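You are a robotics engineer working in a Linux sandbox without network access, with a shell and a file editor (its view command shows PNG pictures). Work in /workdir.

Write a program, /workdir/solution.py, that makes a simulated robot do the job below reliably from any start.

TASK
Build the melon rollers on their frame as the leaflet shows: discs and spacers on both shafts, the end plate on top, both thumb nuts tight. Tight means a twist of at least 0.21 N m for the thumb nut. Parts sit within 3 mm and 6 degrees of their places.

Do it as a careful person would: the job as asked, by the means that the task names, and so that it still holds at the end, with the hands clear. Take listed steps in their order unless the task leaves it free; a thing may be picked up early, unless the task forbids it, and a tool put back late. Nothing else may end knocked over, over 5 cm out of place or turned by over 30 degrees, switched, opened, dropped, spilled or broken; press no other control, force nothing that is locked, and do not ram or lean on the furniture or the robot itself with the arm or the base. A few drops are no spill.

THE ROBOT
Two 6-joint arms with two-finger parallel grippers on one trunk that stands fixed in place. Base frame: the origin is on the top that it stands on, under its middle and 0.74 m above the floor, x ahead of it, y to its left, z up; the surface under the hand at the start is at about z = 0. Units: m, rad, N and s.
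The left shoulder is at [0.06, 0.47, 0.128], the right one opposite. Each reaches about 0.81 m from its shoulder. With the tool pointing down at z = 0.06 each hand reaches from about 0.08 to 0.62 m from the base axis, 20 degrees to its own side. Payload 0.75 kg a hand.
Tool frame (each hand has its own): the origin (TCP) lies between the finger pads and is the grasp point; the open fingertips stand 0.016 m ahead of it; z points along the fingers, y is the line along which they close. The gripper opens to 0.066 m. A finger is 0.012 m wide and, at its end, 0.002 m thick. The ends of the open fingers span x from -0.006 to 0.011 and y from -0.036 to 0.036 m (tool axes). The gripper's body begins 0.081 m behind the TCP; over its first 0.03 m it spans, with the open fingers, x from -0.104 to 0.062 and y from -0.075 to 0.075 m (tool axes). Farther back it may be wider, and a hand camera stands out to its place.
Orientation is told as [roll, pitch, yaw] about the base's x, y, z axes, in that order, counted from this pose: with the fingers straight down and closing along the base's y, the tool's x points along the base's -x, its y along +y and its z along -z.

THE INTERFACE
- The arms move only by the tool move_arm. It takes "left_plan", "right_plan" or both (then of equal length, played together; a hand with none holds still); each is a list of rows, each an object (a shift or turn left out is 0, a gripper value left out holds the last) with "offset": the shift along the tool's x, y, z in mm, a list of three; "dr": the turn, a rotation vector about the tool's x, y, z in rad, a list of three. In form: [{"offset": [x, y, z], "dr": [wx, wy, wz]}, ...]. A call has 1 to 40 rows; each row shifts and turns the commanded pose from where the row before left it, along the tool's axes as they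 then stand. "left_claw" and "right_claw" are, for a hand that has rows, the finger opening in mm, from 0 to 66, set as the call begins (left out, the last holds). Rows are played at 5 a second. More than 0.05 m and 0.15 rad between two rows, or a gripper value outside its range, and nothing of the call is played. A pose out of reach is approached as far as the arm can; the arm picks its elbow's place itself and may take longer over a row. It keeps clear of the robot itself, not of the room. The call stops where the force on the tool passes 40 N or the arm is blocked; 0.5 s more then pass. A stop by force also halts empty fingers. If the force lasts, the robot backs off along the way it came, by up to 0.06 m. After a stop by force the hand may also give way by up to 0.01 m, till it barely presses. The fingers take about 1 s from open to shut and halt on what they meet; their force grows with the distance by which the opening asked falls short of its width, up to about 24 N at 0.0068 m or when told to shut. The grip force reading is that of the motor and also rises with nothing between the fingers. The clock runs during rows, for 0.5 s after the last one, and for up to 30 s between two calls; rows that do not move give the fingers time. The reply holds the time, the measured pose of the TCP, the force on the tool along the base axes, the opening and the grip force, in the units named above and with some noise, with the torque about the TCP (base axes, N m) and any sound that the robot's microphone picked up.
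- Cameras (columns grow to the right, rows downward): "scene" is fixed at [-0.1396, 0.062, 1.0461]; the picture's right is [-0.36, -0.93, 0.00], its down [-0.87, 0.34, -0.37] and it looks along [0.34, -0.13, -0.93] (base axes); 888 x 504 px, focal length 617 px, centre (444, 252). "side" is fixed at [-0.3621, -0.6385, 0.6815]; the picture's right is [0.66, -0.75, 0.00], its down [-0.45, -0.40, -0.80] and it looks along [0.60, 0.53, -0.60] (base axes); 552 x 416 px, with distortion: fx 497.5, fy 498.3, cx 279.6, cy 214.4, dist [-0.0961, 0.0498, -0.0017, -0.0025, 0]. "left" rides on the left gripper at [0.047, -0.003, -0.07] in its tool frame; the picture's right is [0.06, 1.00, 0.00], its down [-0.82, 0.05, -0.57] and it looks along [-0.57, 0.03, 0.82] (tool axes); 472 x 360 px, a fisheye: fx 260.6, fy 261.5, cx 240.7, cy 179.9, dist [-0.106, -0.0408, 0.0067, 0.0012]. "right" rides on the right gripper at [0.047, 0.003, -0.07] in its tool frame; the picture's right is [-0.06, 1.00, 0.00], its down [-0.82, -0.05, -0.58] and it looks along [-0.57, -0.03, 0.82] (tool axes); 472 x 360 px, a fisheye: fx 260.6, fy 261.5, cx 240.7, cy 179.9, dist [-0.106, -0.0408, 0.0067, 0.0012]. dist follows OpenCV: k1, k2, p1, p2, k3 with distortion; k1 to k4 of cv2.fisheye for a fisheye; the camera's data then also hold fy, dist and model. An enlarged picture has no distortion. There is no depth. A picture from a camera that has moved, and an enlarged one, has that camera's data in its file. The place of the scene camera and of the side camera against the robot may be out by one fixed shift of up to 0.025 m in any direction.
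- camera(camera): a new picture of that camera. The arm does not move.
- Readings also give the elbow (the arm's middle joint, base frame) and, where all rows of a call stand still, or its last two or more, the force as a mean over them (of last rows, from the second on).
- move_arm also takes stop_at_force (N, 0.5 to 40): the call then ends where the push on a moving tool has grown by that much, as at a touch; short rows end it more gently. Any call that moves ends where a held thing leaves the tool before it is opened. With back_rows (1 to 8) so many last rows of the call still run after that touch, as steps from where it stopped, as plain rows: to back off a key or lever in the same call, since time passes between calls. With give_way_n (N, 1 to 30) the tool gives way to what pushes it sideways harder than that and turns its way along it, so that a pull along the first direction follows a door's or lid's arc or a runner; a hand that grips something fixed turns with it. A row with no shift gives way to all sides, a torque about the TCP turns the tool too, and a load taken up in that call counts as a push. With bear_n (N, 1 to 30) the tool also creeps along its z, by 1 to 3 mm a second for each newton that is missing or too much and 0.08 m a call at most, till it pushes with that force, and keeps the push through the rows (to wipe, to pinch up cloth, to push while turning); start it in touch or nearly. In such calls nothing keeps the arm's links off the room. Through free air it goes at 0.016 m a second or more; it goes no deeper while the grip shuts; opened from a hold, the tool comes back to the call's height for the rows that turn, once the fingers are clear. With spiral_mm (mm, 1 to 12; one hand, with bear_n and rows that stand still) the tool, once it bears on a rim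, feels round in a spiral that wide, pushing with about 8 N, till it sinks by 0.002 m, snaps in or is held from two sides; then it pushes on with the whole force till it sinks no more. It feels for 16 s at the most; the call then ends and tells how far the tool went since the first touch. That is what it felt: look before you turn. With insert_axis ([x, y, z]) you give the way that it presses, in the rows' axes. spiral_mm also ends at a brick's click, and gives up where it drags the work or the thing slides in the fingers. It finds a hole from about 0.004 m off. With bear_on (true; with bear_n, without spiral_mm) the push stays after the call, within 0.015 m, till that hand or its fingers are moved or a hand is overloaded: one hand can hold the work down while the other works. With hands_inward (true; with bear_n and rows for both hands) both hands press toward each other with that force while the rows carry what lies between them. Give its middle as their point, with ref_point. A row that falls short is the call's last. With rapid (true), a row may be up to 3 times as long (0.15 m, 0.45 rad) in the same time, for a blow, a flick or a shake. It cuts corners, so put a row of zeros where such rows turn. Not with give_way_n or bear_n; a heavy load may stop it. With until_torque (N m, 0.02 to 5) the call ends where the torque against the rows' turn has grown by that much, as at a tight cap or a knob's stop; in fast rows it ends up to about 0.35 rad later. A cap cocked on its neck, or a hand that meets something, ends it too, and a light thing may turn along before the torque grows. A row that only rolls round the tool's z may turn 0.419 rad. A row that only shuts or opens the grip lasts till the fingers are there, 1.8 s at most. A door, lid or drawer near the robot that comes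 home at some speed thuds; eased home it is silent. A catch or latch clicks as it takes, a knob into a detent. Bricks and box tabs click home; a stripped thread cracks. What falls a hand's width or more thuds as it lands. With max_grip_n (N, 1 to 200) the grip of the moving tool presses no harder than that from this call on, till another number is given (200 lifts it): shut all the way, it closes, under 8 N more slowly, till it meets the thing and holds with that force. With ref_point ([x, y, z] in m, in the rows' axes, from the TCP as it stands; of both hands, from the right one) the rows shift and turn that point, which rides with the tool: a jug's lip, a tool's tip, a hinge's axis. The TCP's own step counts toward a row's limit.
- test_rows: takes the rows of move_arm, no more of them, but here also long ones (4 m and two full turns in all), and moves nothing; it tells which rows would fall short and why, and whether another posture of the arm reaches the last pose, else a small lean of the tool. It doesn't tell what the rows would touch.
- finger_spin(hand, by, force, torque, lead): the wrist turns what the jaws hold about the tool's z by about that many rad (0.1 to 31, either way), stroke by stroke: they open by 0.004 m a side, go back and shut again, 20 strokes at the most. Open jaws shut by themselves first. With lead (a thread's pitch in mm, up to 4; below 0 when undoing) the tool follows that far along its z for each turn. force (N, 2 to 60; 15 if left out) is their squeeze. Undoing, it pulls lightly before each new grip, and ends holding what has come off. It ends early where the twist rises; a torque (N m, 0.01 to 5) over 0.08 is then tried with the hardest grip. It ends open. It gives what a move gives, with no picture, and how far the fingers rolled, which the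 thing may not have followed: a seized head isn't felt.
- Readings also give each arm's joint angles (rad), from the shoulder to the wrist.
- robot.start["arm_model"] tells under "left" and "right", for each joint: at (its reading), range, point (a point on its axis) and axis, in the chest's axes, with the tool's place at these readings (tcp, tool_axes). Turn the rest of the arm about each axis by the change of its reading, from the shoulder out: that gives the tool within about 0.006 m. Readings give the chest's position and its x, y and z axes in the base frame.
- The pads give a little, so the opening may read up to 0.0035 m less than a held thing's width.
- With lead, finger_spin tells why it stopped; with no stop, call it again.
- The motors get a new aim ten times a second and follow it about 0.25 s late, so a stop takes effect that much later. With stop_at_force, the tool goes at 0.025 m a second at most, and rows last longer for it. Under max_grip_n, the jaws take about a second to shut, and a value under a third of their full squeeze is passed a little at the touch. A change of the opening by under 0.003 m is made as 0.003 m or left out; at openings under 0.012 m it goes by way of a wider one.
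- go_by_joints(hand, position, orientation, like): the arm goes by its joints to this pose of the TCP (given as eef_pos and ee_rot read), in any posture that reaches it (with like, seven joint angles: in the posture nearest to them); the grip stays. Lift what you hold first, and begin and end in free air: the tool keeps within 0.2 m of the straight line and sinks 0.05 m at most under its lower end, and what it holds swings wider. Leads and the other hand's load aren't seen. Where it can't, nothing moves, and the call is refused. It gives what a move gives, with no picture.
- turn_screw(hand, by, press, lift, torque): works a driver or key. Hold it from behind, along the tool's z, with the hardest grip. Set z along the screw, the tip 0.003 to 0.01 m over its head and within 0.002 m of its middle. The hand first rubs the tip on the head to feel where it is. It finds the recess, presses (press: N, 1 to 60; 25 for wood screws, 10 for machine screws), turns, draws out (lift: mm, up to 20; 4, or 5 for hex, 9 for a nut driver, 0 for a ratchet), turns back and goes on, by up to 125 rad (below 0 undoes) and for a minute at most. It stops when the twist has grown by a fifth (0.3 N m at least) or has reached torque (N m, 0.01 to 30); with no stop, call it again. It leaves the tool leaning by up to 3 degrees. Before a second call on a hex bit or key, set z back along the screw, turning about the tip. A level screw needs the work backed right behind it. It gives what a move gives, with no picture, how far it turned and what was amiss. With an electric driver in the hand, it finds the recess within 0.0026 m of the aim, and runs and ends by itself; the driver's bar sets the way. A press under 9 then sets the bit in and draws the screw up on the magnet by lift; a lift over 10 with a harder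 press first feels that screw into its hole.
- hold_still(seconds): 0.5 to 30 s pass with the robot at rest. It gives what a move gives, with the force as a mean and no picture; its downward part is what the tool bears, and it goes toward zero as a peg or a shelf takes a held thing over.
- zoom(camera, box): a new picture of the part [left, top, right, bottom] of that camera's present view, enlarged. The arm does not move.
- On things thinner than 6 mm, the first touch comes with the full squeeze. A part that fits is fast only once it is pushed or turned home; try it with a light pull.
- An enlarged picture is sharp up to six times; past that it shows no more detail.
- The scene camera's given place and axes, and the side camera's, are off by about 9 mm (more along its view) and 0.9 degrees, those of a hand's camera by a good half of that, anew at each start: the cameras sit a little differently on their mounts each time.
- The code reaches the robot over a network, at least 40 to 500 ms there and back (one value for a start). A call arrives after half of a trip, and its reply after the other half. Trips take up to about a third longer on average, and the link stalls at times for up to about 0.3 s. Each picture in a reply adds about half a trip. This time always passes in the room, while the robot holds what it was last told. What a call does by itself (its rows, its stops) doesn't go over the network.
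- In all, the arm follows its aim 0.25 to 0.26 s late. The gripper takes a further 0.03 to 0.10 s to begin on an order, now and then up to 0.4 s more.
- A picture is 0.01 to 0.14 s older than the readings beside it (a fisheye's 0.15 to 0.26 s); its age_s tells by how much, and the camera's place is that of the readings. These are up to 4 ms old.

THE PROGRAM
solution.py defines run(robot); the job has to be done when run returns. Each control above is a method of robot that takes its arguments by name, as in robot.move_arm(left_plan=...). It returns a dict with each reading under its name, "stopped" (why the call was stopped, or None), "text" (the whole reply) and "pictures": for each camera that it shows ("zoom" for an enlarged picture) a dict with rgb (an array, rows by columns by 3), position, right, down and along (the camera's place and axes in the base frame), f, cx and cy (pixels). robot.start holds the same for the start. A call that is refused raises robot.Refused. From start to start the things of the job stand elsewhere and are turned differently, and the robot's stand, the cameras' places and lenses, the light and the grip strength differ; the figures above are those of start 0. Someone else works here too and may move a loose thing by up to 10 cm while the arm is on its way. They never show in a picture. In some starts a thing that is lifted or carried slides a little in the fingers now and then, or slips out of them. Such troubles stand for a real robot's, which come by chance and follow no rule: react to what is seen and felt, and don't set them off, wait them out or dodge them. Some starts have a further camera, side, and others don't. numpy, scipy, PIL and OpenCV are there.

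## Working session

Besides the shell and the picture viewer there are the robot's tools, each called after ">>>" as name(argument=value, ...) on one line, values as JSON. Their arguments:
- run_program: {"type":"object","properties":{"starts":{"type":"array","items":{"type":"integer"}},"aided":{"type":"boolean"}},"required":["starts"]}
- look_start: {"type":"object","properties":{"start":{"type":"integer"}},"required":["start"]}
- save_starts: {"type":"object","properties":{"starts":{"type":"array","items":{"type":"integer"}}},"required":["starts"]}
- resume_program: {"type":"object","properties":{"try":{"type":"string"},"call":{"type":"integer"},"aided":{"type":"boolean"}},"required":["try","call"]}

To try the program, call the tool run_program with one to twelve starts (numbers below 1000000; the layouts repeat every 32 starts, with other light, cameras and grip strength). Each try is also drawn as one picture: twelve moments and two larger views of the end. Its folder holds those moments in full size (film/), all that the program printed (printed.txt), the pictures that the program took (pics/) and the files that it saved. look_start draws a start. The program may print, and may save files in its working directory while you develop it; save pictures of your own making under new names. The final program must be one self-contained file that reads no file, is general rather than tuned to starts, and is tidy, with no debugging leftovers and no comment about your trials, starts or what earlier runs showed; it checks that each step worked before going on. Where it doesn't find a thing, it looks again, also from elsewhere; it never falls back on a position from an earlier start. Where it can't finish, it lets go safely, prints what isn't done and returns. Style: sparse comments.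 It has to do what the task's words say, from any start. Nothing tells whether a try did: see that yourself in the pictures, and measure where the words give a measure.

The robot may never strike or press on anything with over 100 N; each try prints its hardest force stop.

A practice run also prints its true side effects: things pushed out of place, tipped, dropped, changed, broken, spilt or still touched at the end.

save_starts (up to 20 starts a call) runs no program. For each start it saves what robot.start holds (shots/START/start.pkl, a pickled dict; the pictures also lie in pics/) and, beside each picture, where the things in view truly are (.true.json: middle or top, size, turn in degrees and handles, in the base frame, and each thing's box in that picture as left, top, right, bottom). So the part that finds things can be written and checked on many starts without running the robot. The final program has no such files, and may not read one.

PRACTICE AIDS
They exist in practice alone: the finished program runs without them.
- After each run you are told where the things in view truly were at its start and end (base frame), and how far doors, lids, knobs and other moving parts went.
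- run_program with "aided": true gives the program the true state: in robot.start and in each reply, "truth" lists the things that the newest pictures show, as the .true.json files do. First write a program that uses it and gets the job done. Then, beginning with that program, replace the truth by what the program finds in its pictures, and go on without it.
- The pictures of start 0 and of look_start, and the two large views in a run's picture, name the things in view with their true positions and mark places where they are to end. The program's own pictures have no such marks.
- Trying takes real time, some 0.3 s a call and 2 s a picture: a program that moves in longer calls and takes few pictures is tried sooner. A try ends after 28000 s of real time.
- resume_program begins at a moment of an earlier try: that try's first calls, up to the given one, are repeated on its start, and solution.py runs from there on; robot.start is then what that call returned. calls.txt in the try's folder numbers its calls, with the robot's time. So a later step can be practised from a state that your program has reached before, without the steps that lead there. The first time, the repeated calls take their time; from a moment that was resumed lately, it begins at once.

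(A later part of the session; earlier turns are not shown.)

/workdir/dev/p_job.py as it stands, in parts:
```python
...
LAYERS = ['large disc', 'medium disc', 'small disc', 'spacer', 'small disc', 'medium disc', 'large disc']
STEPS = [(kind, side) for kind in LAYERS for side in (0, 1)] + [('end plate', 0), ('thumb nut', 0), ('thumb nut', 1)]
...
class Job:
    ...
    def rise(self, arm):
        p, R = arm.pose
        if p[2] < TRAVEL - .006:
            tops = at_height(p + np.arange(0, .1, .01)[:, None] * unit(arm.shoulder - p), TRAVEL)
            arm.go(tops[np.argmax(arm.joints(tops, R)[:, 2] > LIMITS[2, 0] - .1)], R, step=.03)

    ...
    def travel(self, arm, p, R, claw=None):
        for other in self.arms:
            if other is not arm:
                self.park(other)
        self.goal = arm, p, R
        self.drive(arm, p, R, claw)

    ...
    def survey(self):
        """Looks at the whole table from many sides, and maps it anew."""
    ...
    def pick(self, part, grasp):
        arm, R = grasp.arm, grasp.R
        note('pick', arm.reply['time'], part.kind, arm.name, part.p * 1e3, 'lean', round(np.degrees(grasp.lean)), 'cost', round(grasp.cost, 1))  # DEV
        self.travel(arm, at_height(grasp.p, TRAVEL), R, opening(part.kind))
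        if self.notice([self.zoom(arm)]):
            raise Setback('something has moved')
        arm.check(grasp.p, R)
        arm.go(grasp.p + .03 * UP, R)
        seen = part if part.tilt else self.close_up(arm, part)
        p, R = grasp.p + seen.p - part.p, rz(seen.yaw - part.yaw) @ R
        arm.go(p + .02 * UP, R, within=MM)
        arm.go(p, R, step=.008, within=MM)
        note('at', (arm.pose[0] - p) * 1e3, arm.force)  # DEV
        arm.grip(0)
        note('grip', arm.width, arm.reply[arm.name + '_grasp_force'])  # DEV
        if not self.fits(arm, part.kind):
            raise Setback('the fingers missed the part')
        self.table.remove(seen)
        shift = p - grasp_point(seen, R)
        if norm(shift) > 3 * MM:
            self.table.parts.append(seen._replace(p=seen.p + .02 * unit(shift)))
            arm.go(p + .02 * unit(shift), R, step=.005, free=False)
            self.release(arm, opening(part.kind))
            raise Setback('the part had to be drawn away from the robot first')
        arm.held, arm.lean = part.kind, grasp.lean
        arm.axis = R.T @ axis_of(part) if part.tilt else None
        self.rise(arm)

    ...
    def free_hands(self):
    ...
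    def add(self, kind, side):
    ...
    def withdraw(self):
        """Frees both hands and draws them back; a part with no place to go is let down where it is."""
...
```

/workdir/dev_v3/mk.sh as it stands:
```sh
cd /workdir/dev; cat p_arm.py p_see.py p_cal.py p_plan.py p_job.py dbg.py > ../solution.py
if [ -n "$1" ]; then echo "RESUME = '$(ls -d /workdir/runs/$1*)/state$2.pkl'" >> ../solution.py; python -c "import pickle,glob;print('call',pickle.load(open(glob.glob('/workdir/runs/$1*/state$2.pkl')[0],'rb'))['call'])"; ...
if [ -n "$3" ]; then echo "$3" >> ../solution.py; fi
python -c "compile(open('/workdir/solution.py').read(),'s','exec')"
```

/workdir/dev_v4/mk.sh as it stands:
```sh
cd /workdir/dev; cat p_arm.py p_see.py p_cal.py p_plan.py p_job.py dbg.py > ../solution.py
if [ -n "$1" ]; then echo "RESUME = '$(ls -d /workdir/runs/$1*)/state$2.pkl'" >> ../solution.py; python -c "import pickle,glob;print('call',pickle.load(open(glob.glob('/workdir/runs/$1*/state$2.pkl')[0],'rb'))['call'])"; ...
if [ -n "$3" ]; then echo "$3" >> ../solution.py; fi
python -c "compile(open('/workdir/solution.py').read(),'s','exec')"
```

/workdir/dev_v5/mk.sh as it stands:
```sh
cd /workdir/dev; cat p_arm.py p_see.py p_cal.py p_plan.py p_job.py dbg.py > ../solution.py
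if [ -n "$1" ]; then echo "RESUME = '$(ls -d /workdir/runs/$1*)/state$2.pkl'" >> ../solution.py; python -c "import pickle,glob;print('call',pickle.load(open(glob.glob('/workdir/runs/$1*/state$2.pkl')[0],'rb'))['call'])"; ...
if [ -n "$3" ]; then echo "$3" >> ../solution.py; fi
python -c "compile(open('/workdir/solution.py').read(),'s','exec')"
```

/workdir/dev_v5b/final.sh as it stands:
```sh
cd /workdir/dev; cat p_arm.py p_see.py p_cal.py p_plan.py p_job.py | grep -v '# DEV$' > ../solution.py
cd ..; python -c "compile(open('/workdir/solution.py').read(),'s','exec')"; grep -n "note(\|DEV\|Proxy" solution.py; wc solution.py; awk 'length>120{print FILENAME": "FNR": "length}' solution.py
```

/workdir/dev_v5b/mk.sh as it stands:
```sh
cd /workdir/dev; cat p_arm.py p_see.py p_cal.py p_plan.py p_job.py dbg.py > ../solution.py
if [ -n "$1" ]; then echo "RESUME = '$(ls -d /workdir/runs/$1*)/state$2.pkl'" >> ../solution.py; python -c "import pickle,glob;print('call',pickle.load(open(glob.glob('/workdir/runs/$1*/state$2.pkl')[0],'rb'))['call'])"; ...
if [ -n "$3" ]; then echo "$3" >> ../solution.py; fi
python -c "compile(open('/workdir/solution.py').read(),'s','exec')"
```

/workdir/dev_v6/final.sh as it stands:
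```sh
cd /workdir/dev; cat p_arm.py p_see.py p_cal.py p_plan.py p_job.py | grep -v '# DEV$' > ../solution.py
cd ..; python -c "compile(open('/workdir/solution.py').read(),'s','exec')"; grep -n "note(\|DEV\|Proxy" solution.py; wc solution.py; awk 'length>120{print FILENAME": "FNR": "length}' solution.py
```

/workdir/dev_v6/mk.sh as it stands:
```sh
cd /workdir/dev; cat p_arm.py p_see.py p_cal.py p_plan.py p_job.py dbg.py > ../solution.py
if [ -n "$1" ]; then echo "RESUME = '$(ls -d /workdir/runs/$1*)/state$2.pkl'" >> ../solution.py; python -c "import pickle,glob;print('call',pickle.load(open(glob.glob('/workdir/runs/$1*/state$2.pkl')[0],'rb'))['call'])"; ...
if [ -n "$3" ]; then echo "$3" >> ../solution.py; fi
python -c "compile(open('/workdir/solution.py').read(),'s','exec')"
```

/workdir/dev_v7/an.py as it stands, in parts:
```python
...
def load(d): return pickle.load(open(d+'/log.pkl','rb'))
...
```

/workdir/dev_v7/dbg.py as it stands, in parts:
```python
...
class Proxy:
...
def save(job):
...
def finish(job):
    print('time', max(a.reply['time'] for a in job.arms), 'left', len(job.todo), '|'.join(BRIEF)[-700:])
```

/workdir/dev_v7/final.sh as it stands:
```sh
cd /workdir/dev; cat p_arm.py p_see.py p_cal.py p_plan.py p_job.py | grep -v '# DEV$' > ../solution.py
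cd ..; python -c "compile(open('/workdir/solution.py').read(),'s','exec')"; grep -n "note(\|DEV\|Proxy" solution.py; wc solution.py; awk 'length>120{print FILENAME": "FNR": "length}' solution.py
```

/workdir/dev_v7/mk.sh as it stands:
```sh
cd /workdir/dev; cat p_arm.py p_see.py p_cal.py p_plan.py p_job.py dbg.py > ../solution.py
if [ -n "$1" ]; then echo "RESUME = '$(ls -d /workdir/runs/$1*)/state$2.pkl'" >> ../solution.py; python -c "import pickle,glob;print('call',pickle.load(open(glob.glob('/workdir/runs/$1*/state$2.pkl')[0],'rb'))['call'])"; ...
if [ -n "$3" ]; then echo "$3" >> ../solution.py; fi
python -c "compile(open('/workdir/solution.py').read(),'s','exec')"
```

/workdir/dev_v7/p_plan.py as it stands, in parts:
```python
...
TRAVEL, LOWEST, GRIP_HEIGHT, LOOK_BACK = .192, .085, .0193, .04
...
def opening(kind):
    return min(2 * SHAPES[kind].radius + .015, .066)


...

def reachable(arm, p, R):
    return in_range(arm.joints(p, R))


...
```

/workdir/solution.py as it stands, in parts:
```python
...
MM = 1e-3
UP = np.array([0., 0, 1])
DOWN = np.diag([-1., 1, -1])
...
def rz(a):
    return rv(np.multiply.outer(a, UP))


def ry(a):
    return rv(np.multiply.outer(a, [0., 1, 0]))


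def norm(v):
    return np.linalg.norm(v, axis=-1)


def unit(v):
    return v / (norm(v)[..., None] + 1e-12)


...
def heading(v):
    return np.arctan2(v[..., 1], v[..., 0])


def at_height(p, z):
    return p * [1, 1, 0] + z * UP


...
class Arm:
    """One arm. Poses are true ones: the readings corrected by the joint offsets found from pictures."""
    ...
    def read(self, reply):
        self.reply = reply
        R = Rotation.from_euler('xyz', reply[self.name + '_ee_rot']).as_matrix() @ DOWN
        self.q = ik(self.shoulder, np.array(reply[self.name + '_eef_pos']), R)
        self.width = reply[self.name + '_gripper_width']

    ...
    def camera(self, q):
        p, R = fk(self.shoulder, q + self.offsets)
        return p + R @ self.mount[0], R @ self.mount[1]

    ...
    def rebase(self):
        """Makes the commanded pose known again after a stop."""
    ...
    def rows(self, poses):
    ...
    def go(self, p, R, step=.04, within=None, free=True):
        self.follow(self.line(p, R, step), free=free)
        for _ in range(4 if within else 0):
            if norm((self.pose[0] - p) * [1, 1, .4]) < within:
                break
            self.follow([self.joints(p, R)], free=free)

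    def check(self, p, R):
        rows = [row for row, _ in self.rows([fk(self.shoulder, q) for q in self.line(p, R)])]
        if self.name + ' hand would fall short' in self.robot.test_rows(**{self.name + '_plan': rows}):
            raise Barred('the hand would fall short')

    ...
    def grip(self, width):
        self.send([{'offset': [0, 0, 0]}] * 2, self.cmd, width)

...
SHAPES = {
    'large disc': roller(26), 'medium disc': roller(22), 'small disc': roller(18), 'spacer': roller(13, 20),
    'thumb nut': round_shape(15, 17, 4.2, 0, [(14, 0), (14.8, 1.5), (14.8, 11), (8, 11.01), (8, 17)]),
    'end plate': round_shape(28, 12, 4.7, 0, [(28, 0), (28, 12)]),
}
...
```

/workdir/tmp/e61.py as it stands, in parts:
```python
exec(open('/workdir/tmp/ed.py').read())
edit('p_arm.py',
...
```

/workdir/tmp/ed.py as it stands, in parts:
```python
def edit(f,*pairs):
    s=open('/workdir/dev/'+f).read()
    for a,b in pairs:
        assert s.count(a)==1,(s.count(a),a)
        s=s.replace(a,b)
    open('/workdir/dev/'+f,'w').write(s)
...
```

View /workdir/tmp/b.png

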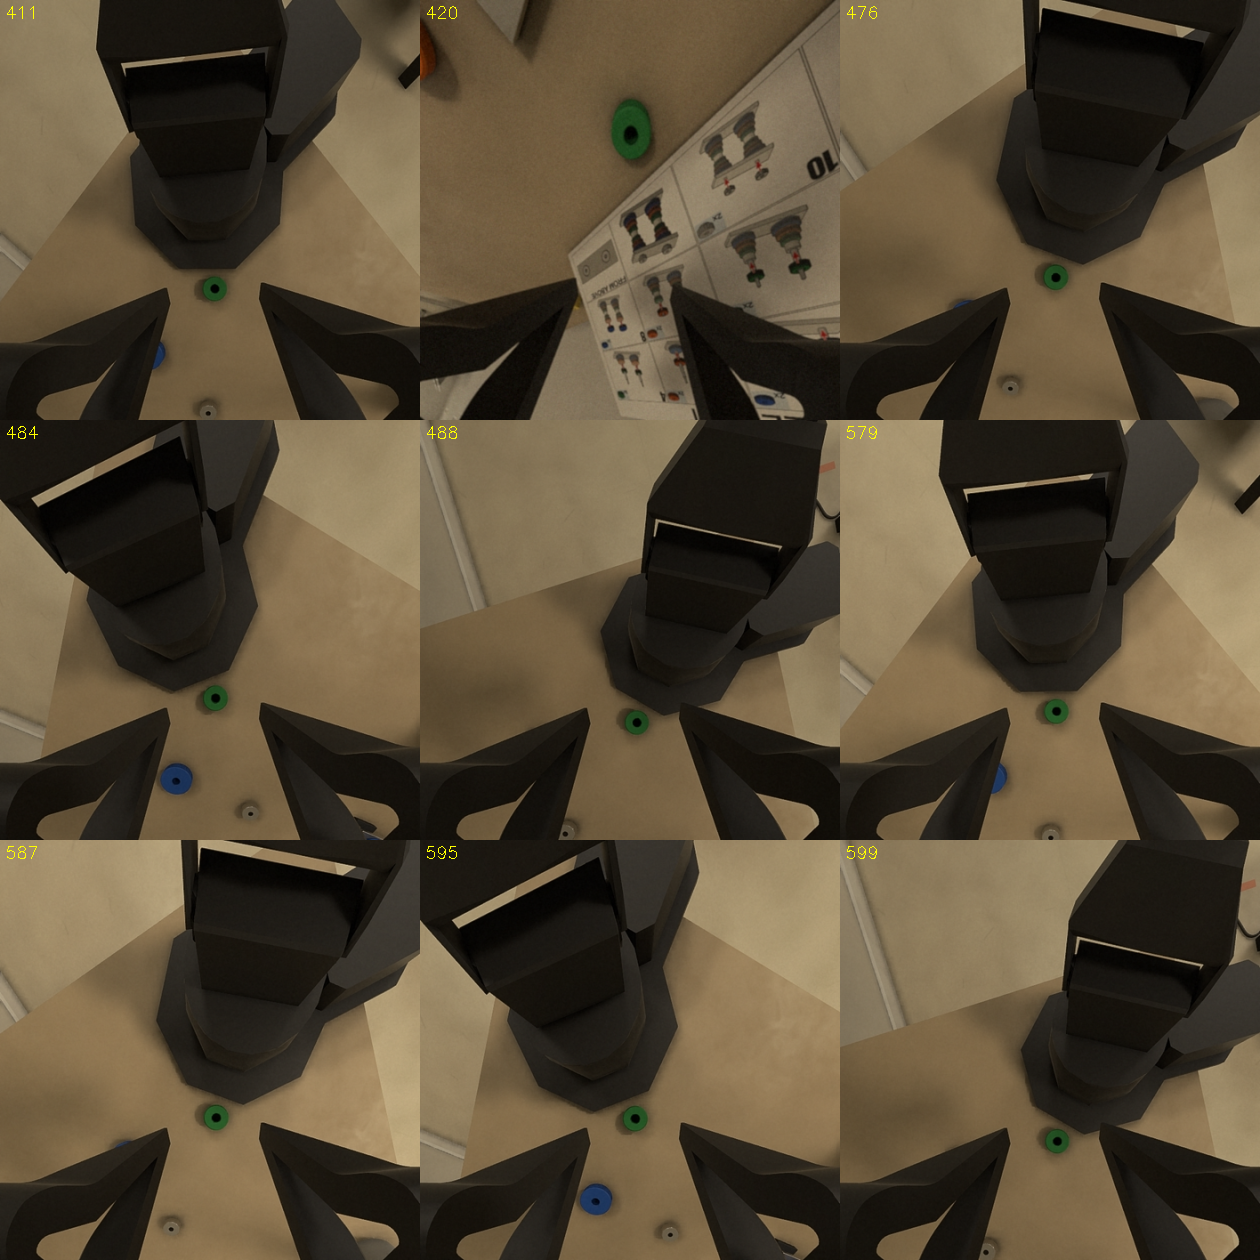

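```bash
cd /workdir; bash dev/mk.sh; cat >> solution.py <<'E'


def run(robot):
    print(robot.start['text'][:900])
    import pickle
    s0 = pickle.load(open('/workdir/runs/057_start43027/state01.pkl', 'rb'))['start']
    now = robot.start
    class P: pass
    r = P(); r.start = s0
    for n in ('move_arm', 'go_by_joints', 'test_rows', 'hold_still', 'Refused'): setattr(r, n, getattr(robot, n))
    arm = Arm(r, 'right'); arm.read(now); arm.rebase()
    p, R = arm.pose
    out = at_height(p - arm.shoulder, 0)
    print('now', p * 1e3, 'r', norm(out) * 1e3, 'tilt', R[:, 2], np.degrees(arm.q))
    arm.go(at_height(p + .05 * unit(out), .2), R)
    a = heading(out)
    for claw in (51, 40):
      arm.grip(claw * MM)
      for lean in (-10, -18, -25, -31, -37):
        R = rz(a) @ ry(-np.radians(lean)) @ DOWN
        line = []
        for z in (.19, .16, .14, .12, .10, .08, .06, .04, .018):
            lo, hi = .07, .15
            for _ in range(6):
                m = (lo + hi) / 2
                poses = [(at_height(arm.shoulder + .17 * unit(out), .19), R), (at_height(arm.shoulder + .17 * unit(out), z), R), (at_height(arm.shoulder + m * unit(out), z), R)]
                rep = robot.test_rows(right_plan=[row for row, _ in arm.rows(poses)])
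                if 'right hand would fall short' in rep: lo = m
                else: hi = m
            line.append(round(hi * 1e3))
        print(claw, lean, line)
E
```

```text
(no output)
```

>>> resume_program(try="059_start68014", call=413)

```text
start 68014: the program ran to its end; ended at 888 s after 544 calls; force stops 0; side effects: none; picture: runs/060_start68014/film.png
truly, at the start (base frame, m): large disc middle [0.378, -0.156, 0.009], turned -32.0 degrees; large disc middle [0.071, 0.344, 0.009], turned 176.0 degrees; medium disc middle [0.365, -0.073, 0.009], turned -66.0 degrees; medium disc middle [0.163, 0.04, 0.009], turned -176.0 degrees; small disc middle [0.515, 0.013, 0.009], turned 58.0 degrees; small disc middle [0.231, -0.274, 0.009], turned -179.0 degrees; spacer sleeve middle [0.275, 0.184, 0.01], turned -19.0 degrees; spacer sleeve middle [0.226, 0.492, 0.01], turned -106.0 degrees; small disc middle [0.392, -0.337, 0.009], turned 36.0 degrees; small disc middle [0.136, -0.27, 0.009], turned -21.0 degrees; medium disc middle [0.299, 0.357, 0.009], turned 123.0 degrees; medium disc middle [0.496, -0.274, 0.009], turned -72.0 degrees; large disc middle [0.466, 0.224, 0.009], turned 33.0 degrees; large disc middle [0.295, -0.372, 0.009], turned -20.0 degrees; end plate middle [0.4, 0.063, 0.006], turned -91.0 degrees; thumb nut middle [0.261, 0.25, 0.009], turned -96.0 degrees
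truly, at the end (base frame, m): large disc middle [0.276, 0.006, 0.021], turned 65.0 degrees; large disc middle [0.071, 0.344, 0.009], turned 176.0 degrees; medium disc middle [0.365, -0.073, 0.009], turned -66.0 degrees; medium disc middle [0.276, 0.094, 0.038], turned -161.0 degrees; small disc middle [0.515, 0.013, 0.009], turned 58.0 degrees; small disc middle [0.276, 0.006, 0.055], turned -85.0 degrees; spacer sleeve middle [0.275, 0.006, 0.073], turned -35.0 degrees; spacer sleeve middle [0.276, 0.094, 0.073], turned 174.0 degrees; small disc middle [0.276, 0.094, 0.055], turned 114.0 degrees; small disc middle [0.145, -0.369, 0.009], turned -20.0 degrees; medium disc middle [0.299, 0.357, 0.009], turned 123.0 degrees; medium disc middle [0.276, 0.006, 0.038], turned 42.0 degrees; large disc middle [0.275, 0.094, 0.021], turned 6.0 degrees; large disc middle [0.295, -0.372, 0.009], turned -20.0 degrees; end plate middle [0.4, 0.063, 0.006], turned -91.0 degrees; thumb nut middle [0.261, 0.25, 0.009], turned -96.0 degrees
time: 745.2
left_eef_pos: [0.2891, 0.459, 0.2498]
left_ee_rot: [-0.045, -0.056, -0.064]
left_contact_force: [0.8, 0.3, -0.8]
left_ft_torque: [-0.07, -0.16, -0.04]
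left_gripper_width: 0.0658
left_grasp_force: 0.0
left_joint angles: [0.005, -0.461, 0.0, 1.946, 0.049, 1.604, -0.059]
left_elbow: [-0.02, 0.4699, 0.4231]
right_eef_pos: [0.1461, -0.3682, 0.0959]
right_ee_rot: [0.007, 0.459, 0.803]
right_contact_force: [1.0, 1.5, 5.5]
right_ft_torque: [-0.23, 0.09, -0.02]
right_gripper_width: 0.0511
right_grasp_force: 0.0
right_joint angles: [0.836, -0.307, 0.0, 2.428, 0.021, 1.48, 0.026]
right_elbow: [0.0369, -0.4949, 0.432]
right hand out of reach, approached as far as the arm can: row 4 (row 4: the arm would meet the robot's body; short by 0.011 m and 0.0 rad)
right joints allow a turn about the tool's z of: [2.967, -2.967]
chest position: [-0.0, 0.0001, 0.128]
chest axes: [[1.0, 0.0, 0.0], [
now [ 145.9 -368.8   95.2] r 132.7298383936332 tilt [-0.3 -0.3 -0.9] [ 47.8 -17.4 139.3   1.2  84.6   1.5]
51 -10 [71, 71, 71, 73, 122, 122, 122, 125, 129]
51 -18 [71, 71, 71, 74, 118, 125, 125, 125, 122]
51 -25 [71, 71, 71, 74, 118, 126, 126, 124, 119]
51 -31 [71, 71, 71, 74, 118, 128, 128, 125, 118]
51 -37 [71, 71, 71, 74, 118, 128, 128, 128, 118]
40 -10 [71, 71, 71, 74, 122, 124, 124, 126, 130]
40 -18 [71, 71, 71, 75, 119, 126, 125, 125, 124]
40 -25 [71, 71, 71, 74, 119, 128, 128, 125, 120]
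40 -31 [71, 71, 71, 74, 119, 129, 129, 126, 119]
40 -37 [71, 71, 71, 75, 119, 129, 129, 129, 118]
```

```bash
cd /workdir; cat > tmp/e62.py <<'E'
exec(open('/workdir/tmp/ed.py').read())
edit('p_plan.py',
('''def reachable(arm, p, R):''','''def leeway(arm, p, R):
    """Next to its own foot, a leaning hand comes and goes along its fingers: the step back for that."""
    return at_height(-.03 * R[:, 2], 0) * (norm((p - arm.shoulder)[:2]) < .15)


def reachable(arm, p, R):'''))
edit('p_job.py',
('''            tops = at_height(p + np.arange(0, .1, .01)[:, None] * unit(arm.shoulder - p), TRAVEL)
''','''            back = leeway(arm, p, R)
            if norm(back) > 3 * MM:
                arm.go(p + back + .02 * UP, R, step=.01)
            tops = at_height(p + back + np.arange(0, .1, .01)[:, None] * unit(arm.shoulder - p), TRAVEL)
'''),
('''        arm, R = grasp.arm, grasp.R
''','''        arm, R, back = grasp.arm, grasp.R, leeway(grasp.arm, grasp.p, grasp.R)
'''),
('''        self.travel(arm, at_height(grasp.p, TRAVEL), R, opening(part.kind))
''','''        self.travel(arm, at_height(grasp.p + back, TRAVEL), R, opening(part.kind))
'''),
('''        arm.check(grasp.p, R)
        arm.go(grasp.p + .03 * UP, R)
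''','''        arm.check(grasp.p + back, R)
        arm.go(grasp.p + back + .03 * UP, R)
'''),
('''        arm.go(p + .02 * UP, R, within=MM)
''','''        arm.go(p + back + .02 * UP, R, within=MM)
'''))
E
python tmp/e62.py
cat > tmp/hook.py <<'E'


def run(robot):
    s0 = pickle.load(open('/workdir/runs/057_start43027/state01.pkl', 'rb'))['start']
    robot = Proxy(robot)
    start = dict(s0); start.update(robot.hold_still(seconds=1))
    start['pictures'] = {n: robot.camera(camera=n)['pictures'][n] for n in ('left', 'right', 'scene')}
    robot.start = start
    job = Job(robot)
    for arm in job.arms: arm.adrift = True
    job.free_hands()
    job.survey()
    for kind, side in STEPS[:DONE]:
        job.table.stacks[side] += SHAPES[kind].height * (kind in LAYERS)
    job.table.plate_on = DONE > 14
    job.todo = STEPS[DONE:]
    try:
        while len(job.todo) > len(STEPS) - UPTO:
            save(job); job.add(*job.todo[0]); job.todo.pop(0)
    except Exception:
        __import__('traceback').print_exc()
    job.withdraw()
    finish(job)
E
bash dev/mk.sh; cat tmp/hook.py >> solution.py; echo "DONE, UPTO = 8, 10" >> solution.py; ls runs/05[2-6]*; tail -5 runs/056_start30024/solution.py; head -5 runs/056_start30024/calls.txt; tail -30 runs/052_start30024/solution.py
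```

```text
runs/052_start30024:
calls.txt
film
film.png
log.txt
pics
printed.txt
solution.py
state11.pkl

runs/053_start30024:
calls.txt
film
film.png
guard.pkl
log.txt
printed.txt
solution.py

runs/054_start30024:
calls.txt
film
film.png
log.txt
pics
printed.txt
solution.py
state15.pkl

runs/055_start30024:
calls.txt
film
film.png
log.txt
pics
printed.txt
solution.py
state15.pkl
state16.pkl

runs/056_start30024:
calls.txt
film
film.png
log.txt
pics
printed.txt
solution.py
state16.pkl
def build(self):
    for a in self.arms:
        a.read(self.robot.hold_still(seconds=.5)); a.rebase()
    self.survey(); self.todo = self.todo[:1]; _build(self)
Job.build = build
1 2.5 s move_arm
2 6.5 s move_arm
3 6.7 s zoom
4 7.1 s zoom
5 7.5 s zoom
                if any(w in r['text'] for w in ('thud', 'crack', 'click', 'sound')): note('sound', r['text'][-150:].replace('\n', ' '))
            return r
        return g
def note(*a):
    print(CALLS[0], *a, file=LOGF, flush=True)
    if a[0] in ('SETBACK', 'sound', 'noticed'): BRIEF.append(' '.join(map(str, a))[:80])
def save(job):
    if job.scene is None: return
    note('STEP', len(STEPS) - len(job.todo), job.todo[0], max(a.reply['time'] for a in job.arms))
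    start = dict(job.robot.start); start['pictures'] = {n: dict(p, rgb=np.zeros(p['rgb'].shape[:2] + (0,))) for n, p in start['pictures'].items()}
    state = dict(start=start, call=CALLS[0], todo=job.todo, scene=job.scene, colours=job.colours,
                 arms=[{k: v for k, v in a.__dict__.items() if k not in ('robot', 'lens', 'reply')} for a in job.arms],
                 table=dict({k: v for k, v in job.table.__dict__.items() if k != 'robot'}, arms=None, refused=[], jig=tuple(job.table.jig), parts=[tuple(p) for p in job.table.parts]))
    try: pickle.dump(state, open('state%02d.pkl' % (len(STEPS) - len(job.todo)), 'wb'))
    except Exception as e: note('SETBACK pickle', e)
def restore(job):
    if not RESUME: return
    s = job.robot.state
    job.todo, job.scene, job.colours = s['todo'], s['scene'], s['colours']
    for a, d in zip(job.arms, s['arms']): a.__dict__.update(d)
    job.table.__dict__.update(s['table'], arms=job.arms, parts=[Part(*p) for p in s['table']['parts']])
def finish(job):
    print('time', max(a.reply['time'] for a in job.arms), 'left', len(job.todo), '|'.join(BRIEF)[-700:])
RESUME = '/workdir/runs/044_start30024/state11.pkl'
_build = Job.build
def build(self):
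    for a in self.arms:
        a.read(self.robot.hold_still(seconds=.5)); a.rebase()
    self.survey(); _build(self)
Job.build = build
```

>>> resume_program(try="059_start68014", call=413)

```text
start 68014: the program ran to its end; ended at 1115 s after 197 calls; force stops 0; side effects: none; picture: runs/061_start68014/film.png
truly, at the start (base frame, m): large disc middle [0.378, -0.156, 0.009], turned -32.0 degrees; large disc middle [0.071, 0.344, 0.009], turned 176.0 degrees; medium disc middle [0.365, -0.073, 0.009], turned -66.0 degrees; medium disc middle [0.163, 0.04, 0.009], turned -176.0 degrees; small disc middle [0.515, 0.013, 0.009], turned 58.0 degrees; small disc middle [0.231, -0.274, 0.009], turned -179.0 degrees; spacer sleeve middle [0.275, 0.184, 0.01], turned -19.0 degrees; spacer sleeve middle [0.226, 0.492, 0.01], turned -106.0 degrees; small disc middle [0.392, -0.337, 0.009], turned 36.0 degrees; small disc middle [0.136, -0.27, 0.009], turned -21.0 degrees; medium disc middle [0.299, 0.357, 0.009], turned 123.0 degrees; medium disc middle [0.496, -0.274, 0.009], turned -72.0 degrees; large disc middle [0.466, 0.224, 0.009], turned 33.0 degrees; large disc middle [0.295, -0.372, 0.009], turned -20.0 degrees; end plate middle [0.4, 0.063, 0.006], turned -91.0 degrees; thumb nut middle [0.261, 0.25, 0.009], turned -96.0 degrees
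truly, at the end (base frame, m): large disc middle [0.276, 0.007, 0.021], turned 65.0 degrees; large disc middle [0.071, 0.344, 0.009], turned 176.0 degrees; medium disc middle [0.365, -0.073, 0.009], turned -66.0 degrees; medium disc middle [0.276, 0.095, 0.038], turned -161.0 degrees; small disc middle [0.276, 0.094, 0.092], turned 64.0 degrees; small disc middle [0.276, 0.007, 0.055], turned -85.0 degrees; spacer sleeve middle [0.276, 0.007, 0.073], turned -35.0 degrees; spacer sleeve middle [0.276, 0.095, 0.073], turned 174.0 degrees; small disc middle [0.276, 0.095, 0.055], turned 114.0 degrees; small disc middle [0.275, 0.007, 0.092], turned 124.0 degrees; medium disc middle [0.299, 0.357, 0.009], turned 123.0 degrees; medium disc middle [0.276, 0.006, 0.038], turned 42.0 degrees; large disc middle [0.276, 0.094, 0.021], turned 6.0 degrees; large disc middle [0.295, -0.372, 0.009], turned -20.0 degrees; end plate middle [0.4, 0.063, 0.006], turned -91.0 degrees; thumb nut middle [0.261, 0.25, 0.009], turned -96.0 degrees
time 1114.4 left 7
```

```bash
cd /workdir; grep -v "creep\|times; it" runs/061_start68014/log.txt | cut -c1-250; wc -l runs/044_start30024/calls.txt; grep -v "creep\|times; it" runs/054_start30024/log.txt | cut -c1-200 | head -30; tail -12 runs/054_start30024/solution.py; wc -l runs/043_start30024/calls.txt runs/05[2456]_start30024/calls.txt
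```

```text
1 keys {'left_mean force': '[1.48, 0.44, -0.46]', 'right_mean force': '[0.93, -0.57, 5.49]'}
2 keys {'taken': ''}
7 keys {"right joints allow a turn about the tool's z of": '[2.967, -2.967]'}
15 keys {"left joints allow a turn about the tool's z of": '[1.396, -4.538]'}
88 cal 52 6 [-0.1  0.1  0.   2.9  2.8 -3.7] [ 1.3  0.3 -0.5 -1.  -1.2 -1.5] 0.56
88 frame 0.6054402 [0.3 0.1 0. ] 91.0
88 map [('end', [397, 68], 4.1), ('lar', [64, 343], 5.3), ('lar', [300, -368], 6.9), ('med', [291, 360], 8.4), ('med', [365, -68], 7.4), ('sma', [150, -368], 6.5), ('sma', [513, 20], 6.2), ('thu', [255, 253], 7.1), ('thu', [301, -227], 7.4)]
88 STEP 8 ('small disc', 0) 901.4
88 pick 901.4 small disc right [ 150.4 -367.9   17. ] lean -25 cost 0.4
92 keys {'every row is in reach': ''}
95 close [-0.2 -1.2  0.3] 0.95
98 at [-0.3  0.4  0. ] [-1.2 -3.9 -2.7]
99 grip 0.0308 33.3
101 put [180. -20.  17.]
109 pick 958.3 small disc right [180. -20.  17.] lean 0 cost 0.0
116 close [ 0.1  0.5 -0.9] 0.88
118 at [ 0.1 -0.1 -0.4] [ 0.7 -0.2 -1.3]
119 grip 0.0304 33.3
123 held small disc [ 1.1 -0.2 -4.6] [-0.5  0.5 -0.4] 0.88
124 stub 0 [ 0.2  0.1 -0.6] 0.85
128 lower [  0.5   0.7 -15.2] [ 9.6 20.7  6.9]
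134 lower [ 0.1  0.3 -8.3] [ 0.9  0.3 -0.1]
135 down [0.7 0.3 1.9] [4.3 9.3 4.1]
140 seated small disc 0 [ 0.1  0.2 -1.2] [-0.7  0.4  0. ] 0.89 ['small disc']
140 STEP 9 ('small disc', 1) 1009.5
140 pick 830.7 small disc left [512.5  20.3  17. ] lean 31 cost 0.6
148 close [0.4 1.2 0.3] 0.76
151 at [0.4 0.6 0.2] [ 4.6 -2.7  0. ]
152 grip 0.0301 33.4
153 put [180. -20.  17.]
161 pick 1051.8 small disc left [180. -20.  17.] lean 0 cost 0.2
168 close [-0.5  0.4 -0.1] 0.73
173 at [-0.5 -0.  -0.8] [ 0.4 -0.6 -2.1]
174 grip 0.0308 33.1
178 held small disc [-0.5  0.  -2.6] [ 0.1 -0.3 -0.1] 0.64
179 stub 1 [ 1.6 -0.2 -0. ] 0.73
184 lower [ 0.7 -0.3 -9.5] [ 1.6 -3.  -0.1]
190 lower [  0.2   0.6 -10.9] [ 0.1  0.2 -1.1]
191 down [-0.5  0.3 -0.4] [-1.4  3.4 -3.2]
196 seated small disc 1 [-0.3 -0.3  0.2] [-0.4 -0.9  0. ] 0.9 ['small disc']
850 runs/044_start30024/calls.txt
485 keys {'left_mean force': '[0.27, 0.22, 0.33]', 'right_mean force': '[2.51, -0.59, 1.42]'}
493 keys {"left joints allow a turn about the tool's z of": '[1.396, -4.538]'}
530 keys {"right joints allow a turn about the tool's z of": '[4.538, -1.396]'}
566 map [('end', [217, -23], 7.6), ('lar', [53, -317], 5.2), ('lar', [148, 106], 8.6), ('med', [164, -418], 5.1), ('thu', [-22, -299], 2.1), ('thu', [318, 124], 7.2)]
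566 STEP 15 ('medium disc', 1) 1203.2
566 pick 1203.2 medium disc right [ 164.1 -418.3   17. ] lean -18 cost 3.3
570 keys {'every row is in reach': ''}
571 keys {'right hand out of reach, approached as far as the arm can': "row 4 (row 4: the arm would meet the robot's body; short by 0.015 m and 0.0 rad)"}
571 SETBACK 1216.0 the hand fell short
653 map [('end', [217, -23], 7.7), ('lar', [53, -317], 5.3), ('lar', [148, 106], 8.6), ('med', [164, -418], 5.0), ('thu', [-22, -298], 2.1), ('thu', [318, 124], 6.7)]
    job.todo, job.scene, job.colours = s['todo'], s['scene'], s['colours']
    for a, d in zip(job.arms, s['arms']): a.__dict__.update(d)
    job.table.__dict__.update(s['table'], arms=job.arms, parts=[Part(*p) for p in s['table']['parts']])
def finish(job):
    print('time', max(a.reply['time'] for a in job.arms), 'left', len(job.todo), '|'.join(BRIEF)[-700:])
RESUME = '/workdir/runs/044_start30024/state11.pkl'
_build = Job.build
def build(self):
    for a in self.arms:
        a.read(self.robot.hold_still(seconds=.5)); a.rebase()
    self.survey(); self.todo = self.todo[:2]; _build(self)
Job.build = build
  573 runs/043_start30024/calls.txt
  738 runs/052_start30024/calls.txt
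  742 runs/054_start30024/calls.txt
  781 runs/055_start30024/calls.txt
  719 runs/056_start30024/calls.txt
 3553 total
```

```bash
cd /workdir; bash dev/mk.sh; cat tmp/hook.py >> solution.py; echo "DONE, UPTO = 11, 12" >> solution.py; tail -2 runs/043_start30024/calls.txt; sed -n '570,576p' runs/056_start30024/calls.txt
```

```text
572 1051.2 s zoom
573 1057.3 s move_arm
570 1049.7 s move_arm
571 1050.9 s hold_still
572 1051.2 s zoom
573 1057.3 s move_arm
574 1058.5 s hold_still
575 1059.5 s go_by_joints
576 1060.7 s hold_still
```

>>> resume_program(try="043_start30024", call=573)

```text
start 30024: the program ran to its end; ended at 1337 s after 149 calls; force stops 0; side effects: none; picture: runs/062_start30024/film.png
truly, at the start (base frame, m): large disc middle [0.33, -0.09, 0.009], turned 30.0 degrees; large disc middle [0.23, 0.284, 0.009], turned -177.0 degrees; medium disc middle [0.23, -0.473, 0.009], turned -44.0 degrees; medium disc middle [0.102, 0.181, 0.009], turned 62.0 degrees; small disc middle [0.199, 0.177, 0.009], turned 16.0 degrees; small disc middle [0.151, -0.176, 0.009], turned 149.0 degrees; spacer sleeve middle [0.351, 0.228, 0.01], turned -150.0 degrees; spacer sleeve middle [0.108, 0.305, 0.01], turned -6.0 degrees; small disc middle [0.341, -0.224, 0.009], turned -34.0 degrees; small disc middle [0.346, 0.031, 0.009], turned -48.0 degrees; medium disc middle [-0.105, 0.042, 0.009], turned 155.0 degrees; medium disc middle [0.225, -0.344, 0.009], turned 167.0 degrees; large disc middle [0.153, 0.106, 0.009], turned -80.0 degrees; large disc middle [0.056, -0.314, 0.009], turned -19.0 degrees; end plate middle [0.222, -0.022, 0.006], turned 76.0 degrees; thumb nut middle [0.322, 0.125, 0.009], turned 77.0 degrees
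truly, at the end (base frame, m): large disc middle [0.125, -0.094, 0.021], turned 64.0 degrees; large disc middle [0.125, -0.005, 0.021], turned 148.0 degrees; medium disc middle [0.125, -0.006, 0.108], turned -1.0 degrees; medium disc middle [0.125, -0.005, 0.038], turned 58.0 degrees; small disc middle [0.125, -0.006, 0.055], turned -6.0 degrees; small disc middle [0.125, -0.094, 0.091], turned 150.0 degrees; spacer sleeve middle [0.125, -0.005, 0.073], turned 171.0 degrees; spacer sleeve middle [0.125, -0.094, 0.073], turned 63.0 degrees; small disc middle [0.124, -0.094, 0.055], turned 11.0 degrees; small disc middle [0.125, -0.005, 0.091], turned -82.0 degrees; medium disc middle [0.125, -0.094, 0.108], turned 74.0 degrees; medium disc middle [0.125, -0.094, 0.038], turned -146.0 degrees; large disc middle [0.153, 0.106, 0.009], turned -80.0 degrees; large disc middle [0.056, -0.314, 0.009], turned -19.0 degrees; end plate middle [0.222, -0.022, 0.006], turned 76.0 degrees; thumb nut middle [0.322, 0.125, 0.009], turned 77.0 degrees
time 1336.7 left 5 SETBACK 1250.2 the part had to be drawn away from the robot first
```

```bash
cd /workdir; grep -v "creep\|times; it" runs/062_start30024/log.txt | cut -c1-250
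```

```text
1 keys {'left_mean force': '[0.26, 0.18, 0.28]', 'right_mean force': '[2.65, -0.63, 1.25]'}
2 keys {'taken': ''}
11 keys {"left joints allow a turn about the tool's z of": '[1.396, -4.538]'}
48 keys {"right joints allow a turn about the tool's z of": '[4.538, -1.396]'}
84 cal 22 3 [ 0.2  0.5  0.1 -0.6  0.4  0.2] [ 0.4 -0.1  0.2 -2.7 -0.   0.7] 0.33
84 frame 0.47311366 [ 0.1 -0.   0. ] 90.0
84 map [('end', [221, -22], 7.6), ('lar', [55, -317], 4.0), ('lar', [151, 107], 8.7), ('med', [166, -419], 5.5), ('thu', [-20, -297], 2.2), ('thu', [320, 126], 6.6)]
84 STEP 11 ('medium disc', 1) 1204.1
84 pick 1204.1 medium disc right [ 165.6 -419.2   17. ] lean -25 cost 0.5
88 keys {'every row is in reach': ''}
91 close [-0.1 -0.3  0.2] 0.82
93 at [ 0.1 -0.6  0.1] [ 1.4  0.5 -2. ]
94 grip 0.0376 31.6
97 SETBACK 1250.2 the part had to be drawn away from the robot first
97 pick 1250.2 medium disc right [ 183.5 -410.8   17. ] lean -25 cost 0.5
104 close [-1.3 -0.7 -0.8] 0.88
106 at [ 0.3  0.2 -0.7] [-4.  -3.1 -2.4]
107 grip 0.0382 31.3
109 put [ 220. -160.   17.]
117 pick 1281.8 medium disc right [ 220. -160.   17.] lean 0 cost 0.1
124 close [-0.6 -0.5  2.5] 0.77
126 at [-0.1 -0.2 -0.5] [-0.7 -0.5 -2.5]
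127 grip 0.039 31.3
131 held medium disc [-0.2 -0.2 -0.4] [-0.  -0.5  0. ] 0.8
132 stub 1 [ 1.6 -3.8  2.5] 0.71
138 lower [ -0.2   0.7 -10.4] [ 0.5  2.  -0.7]
142 lower [-0.5  0.4 -8.5] [-1.  -4.5 -4.1]
143 down [-0.4  1.1  1.5] [0.  5.4 1.4]
148 seated medium disc 1 [-0.1  0.1  4.7] [ 0.1  0.  -0. ] 0.95 ['medium disc']
```

```bash
cd /workdir; bash dev/final.sh; cp solution.py tmp/final_e.py; cp -r dev dev_v8; bash dev/mk.sh
```

```text
 1483  9313 71995 solution.py
```

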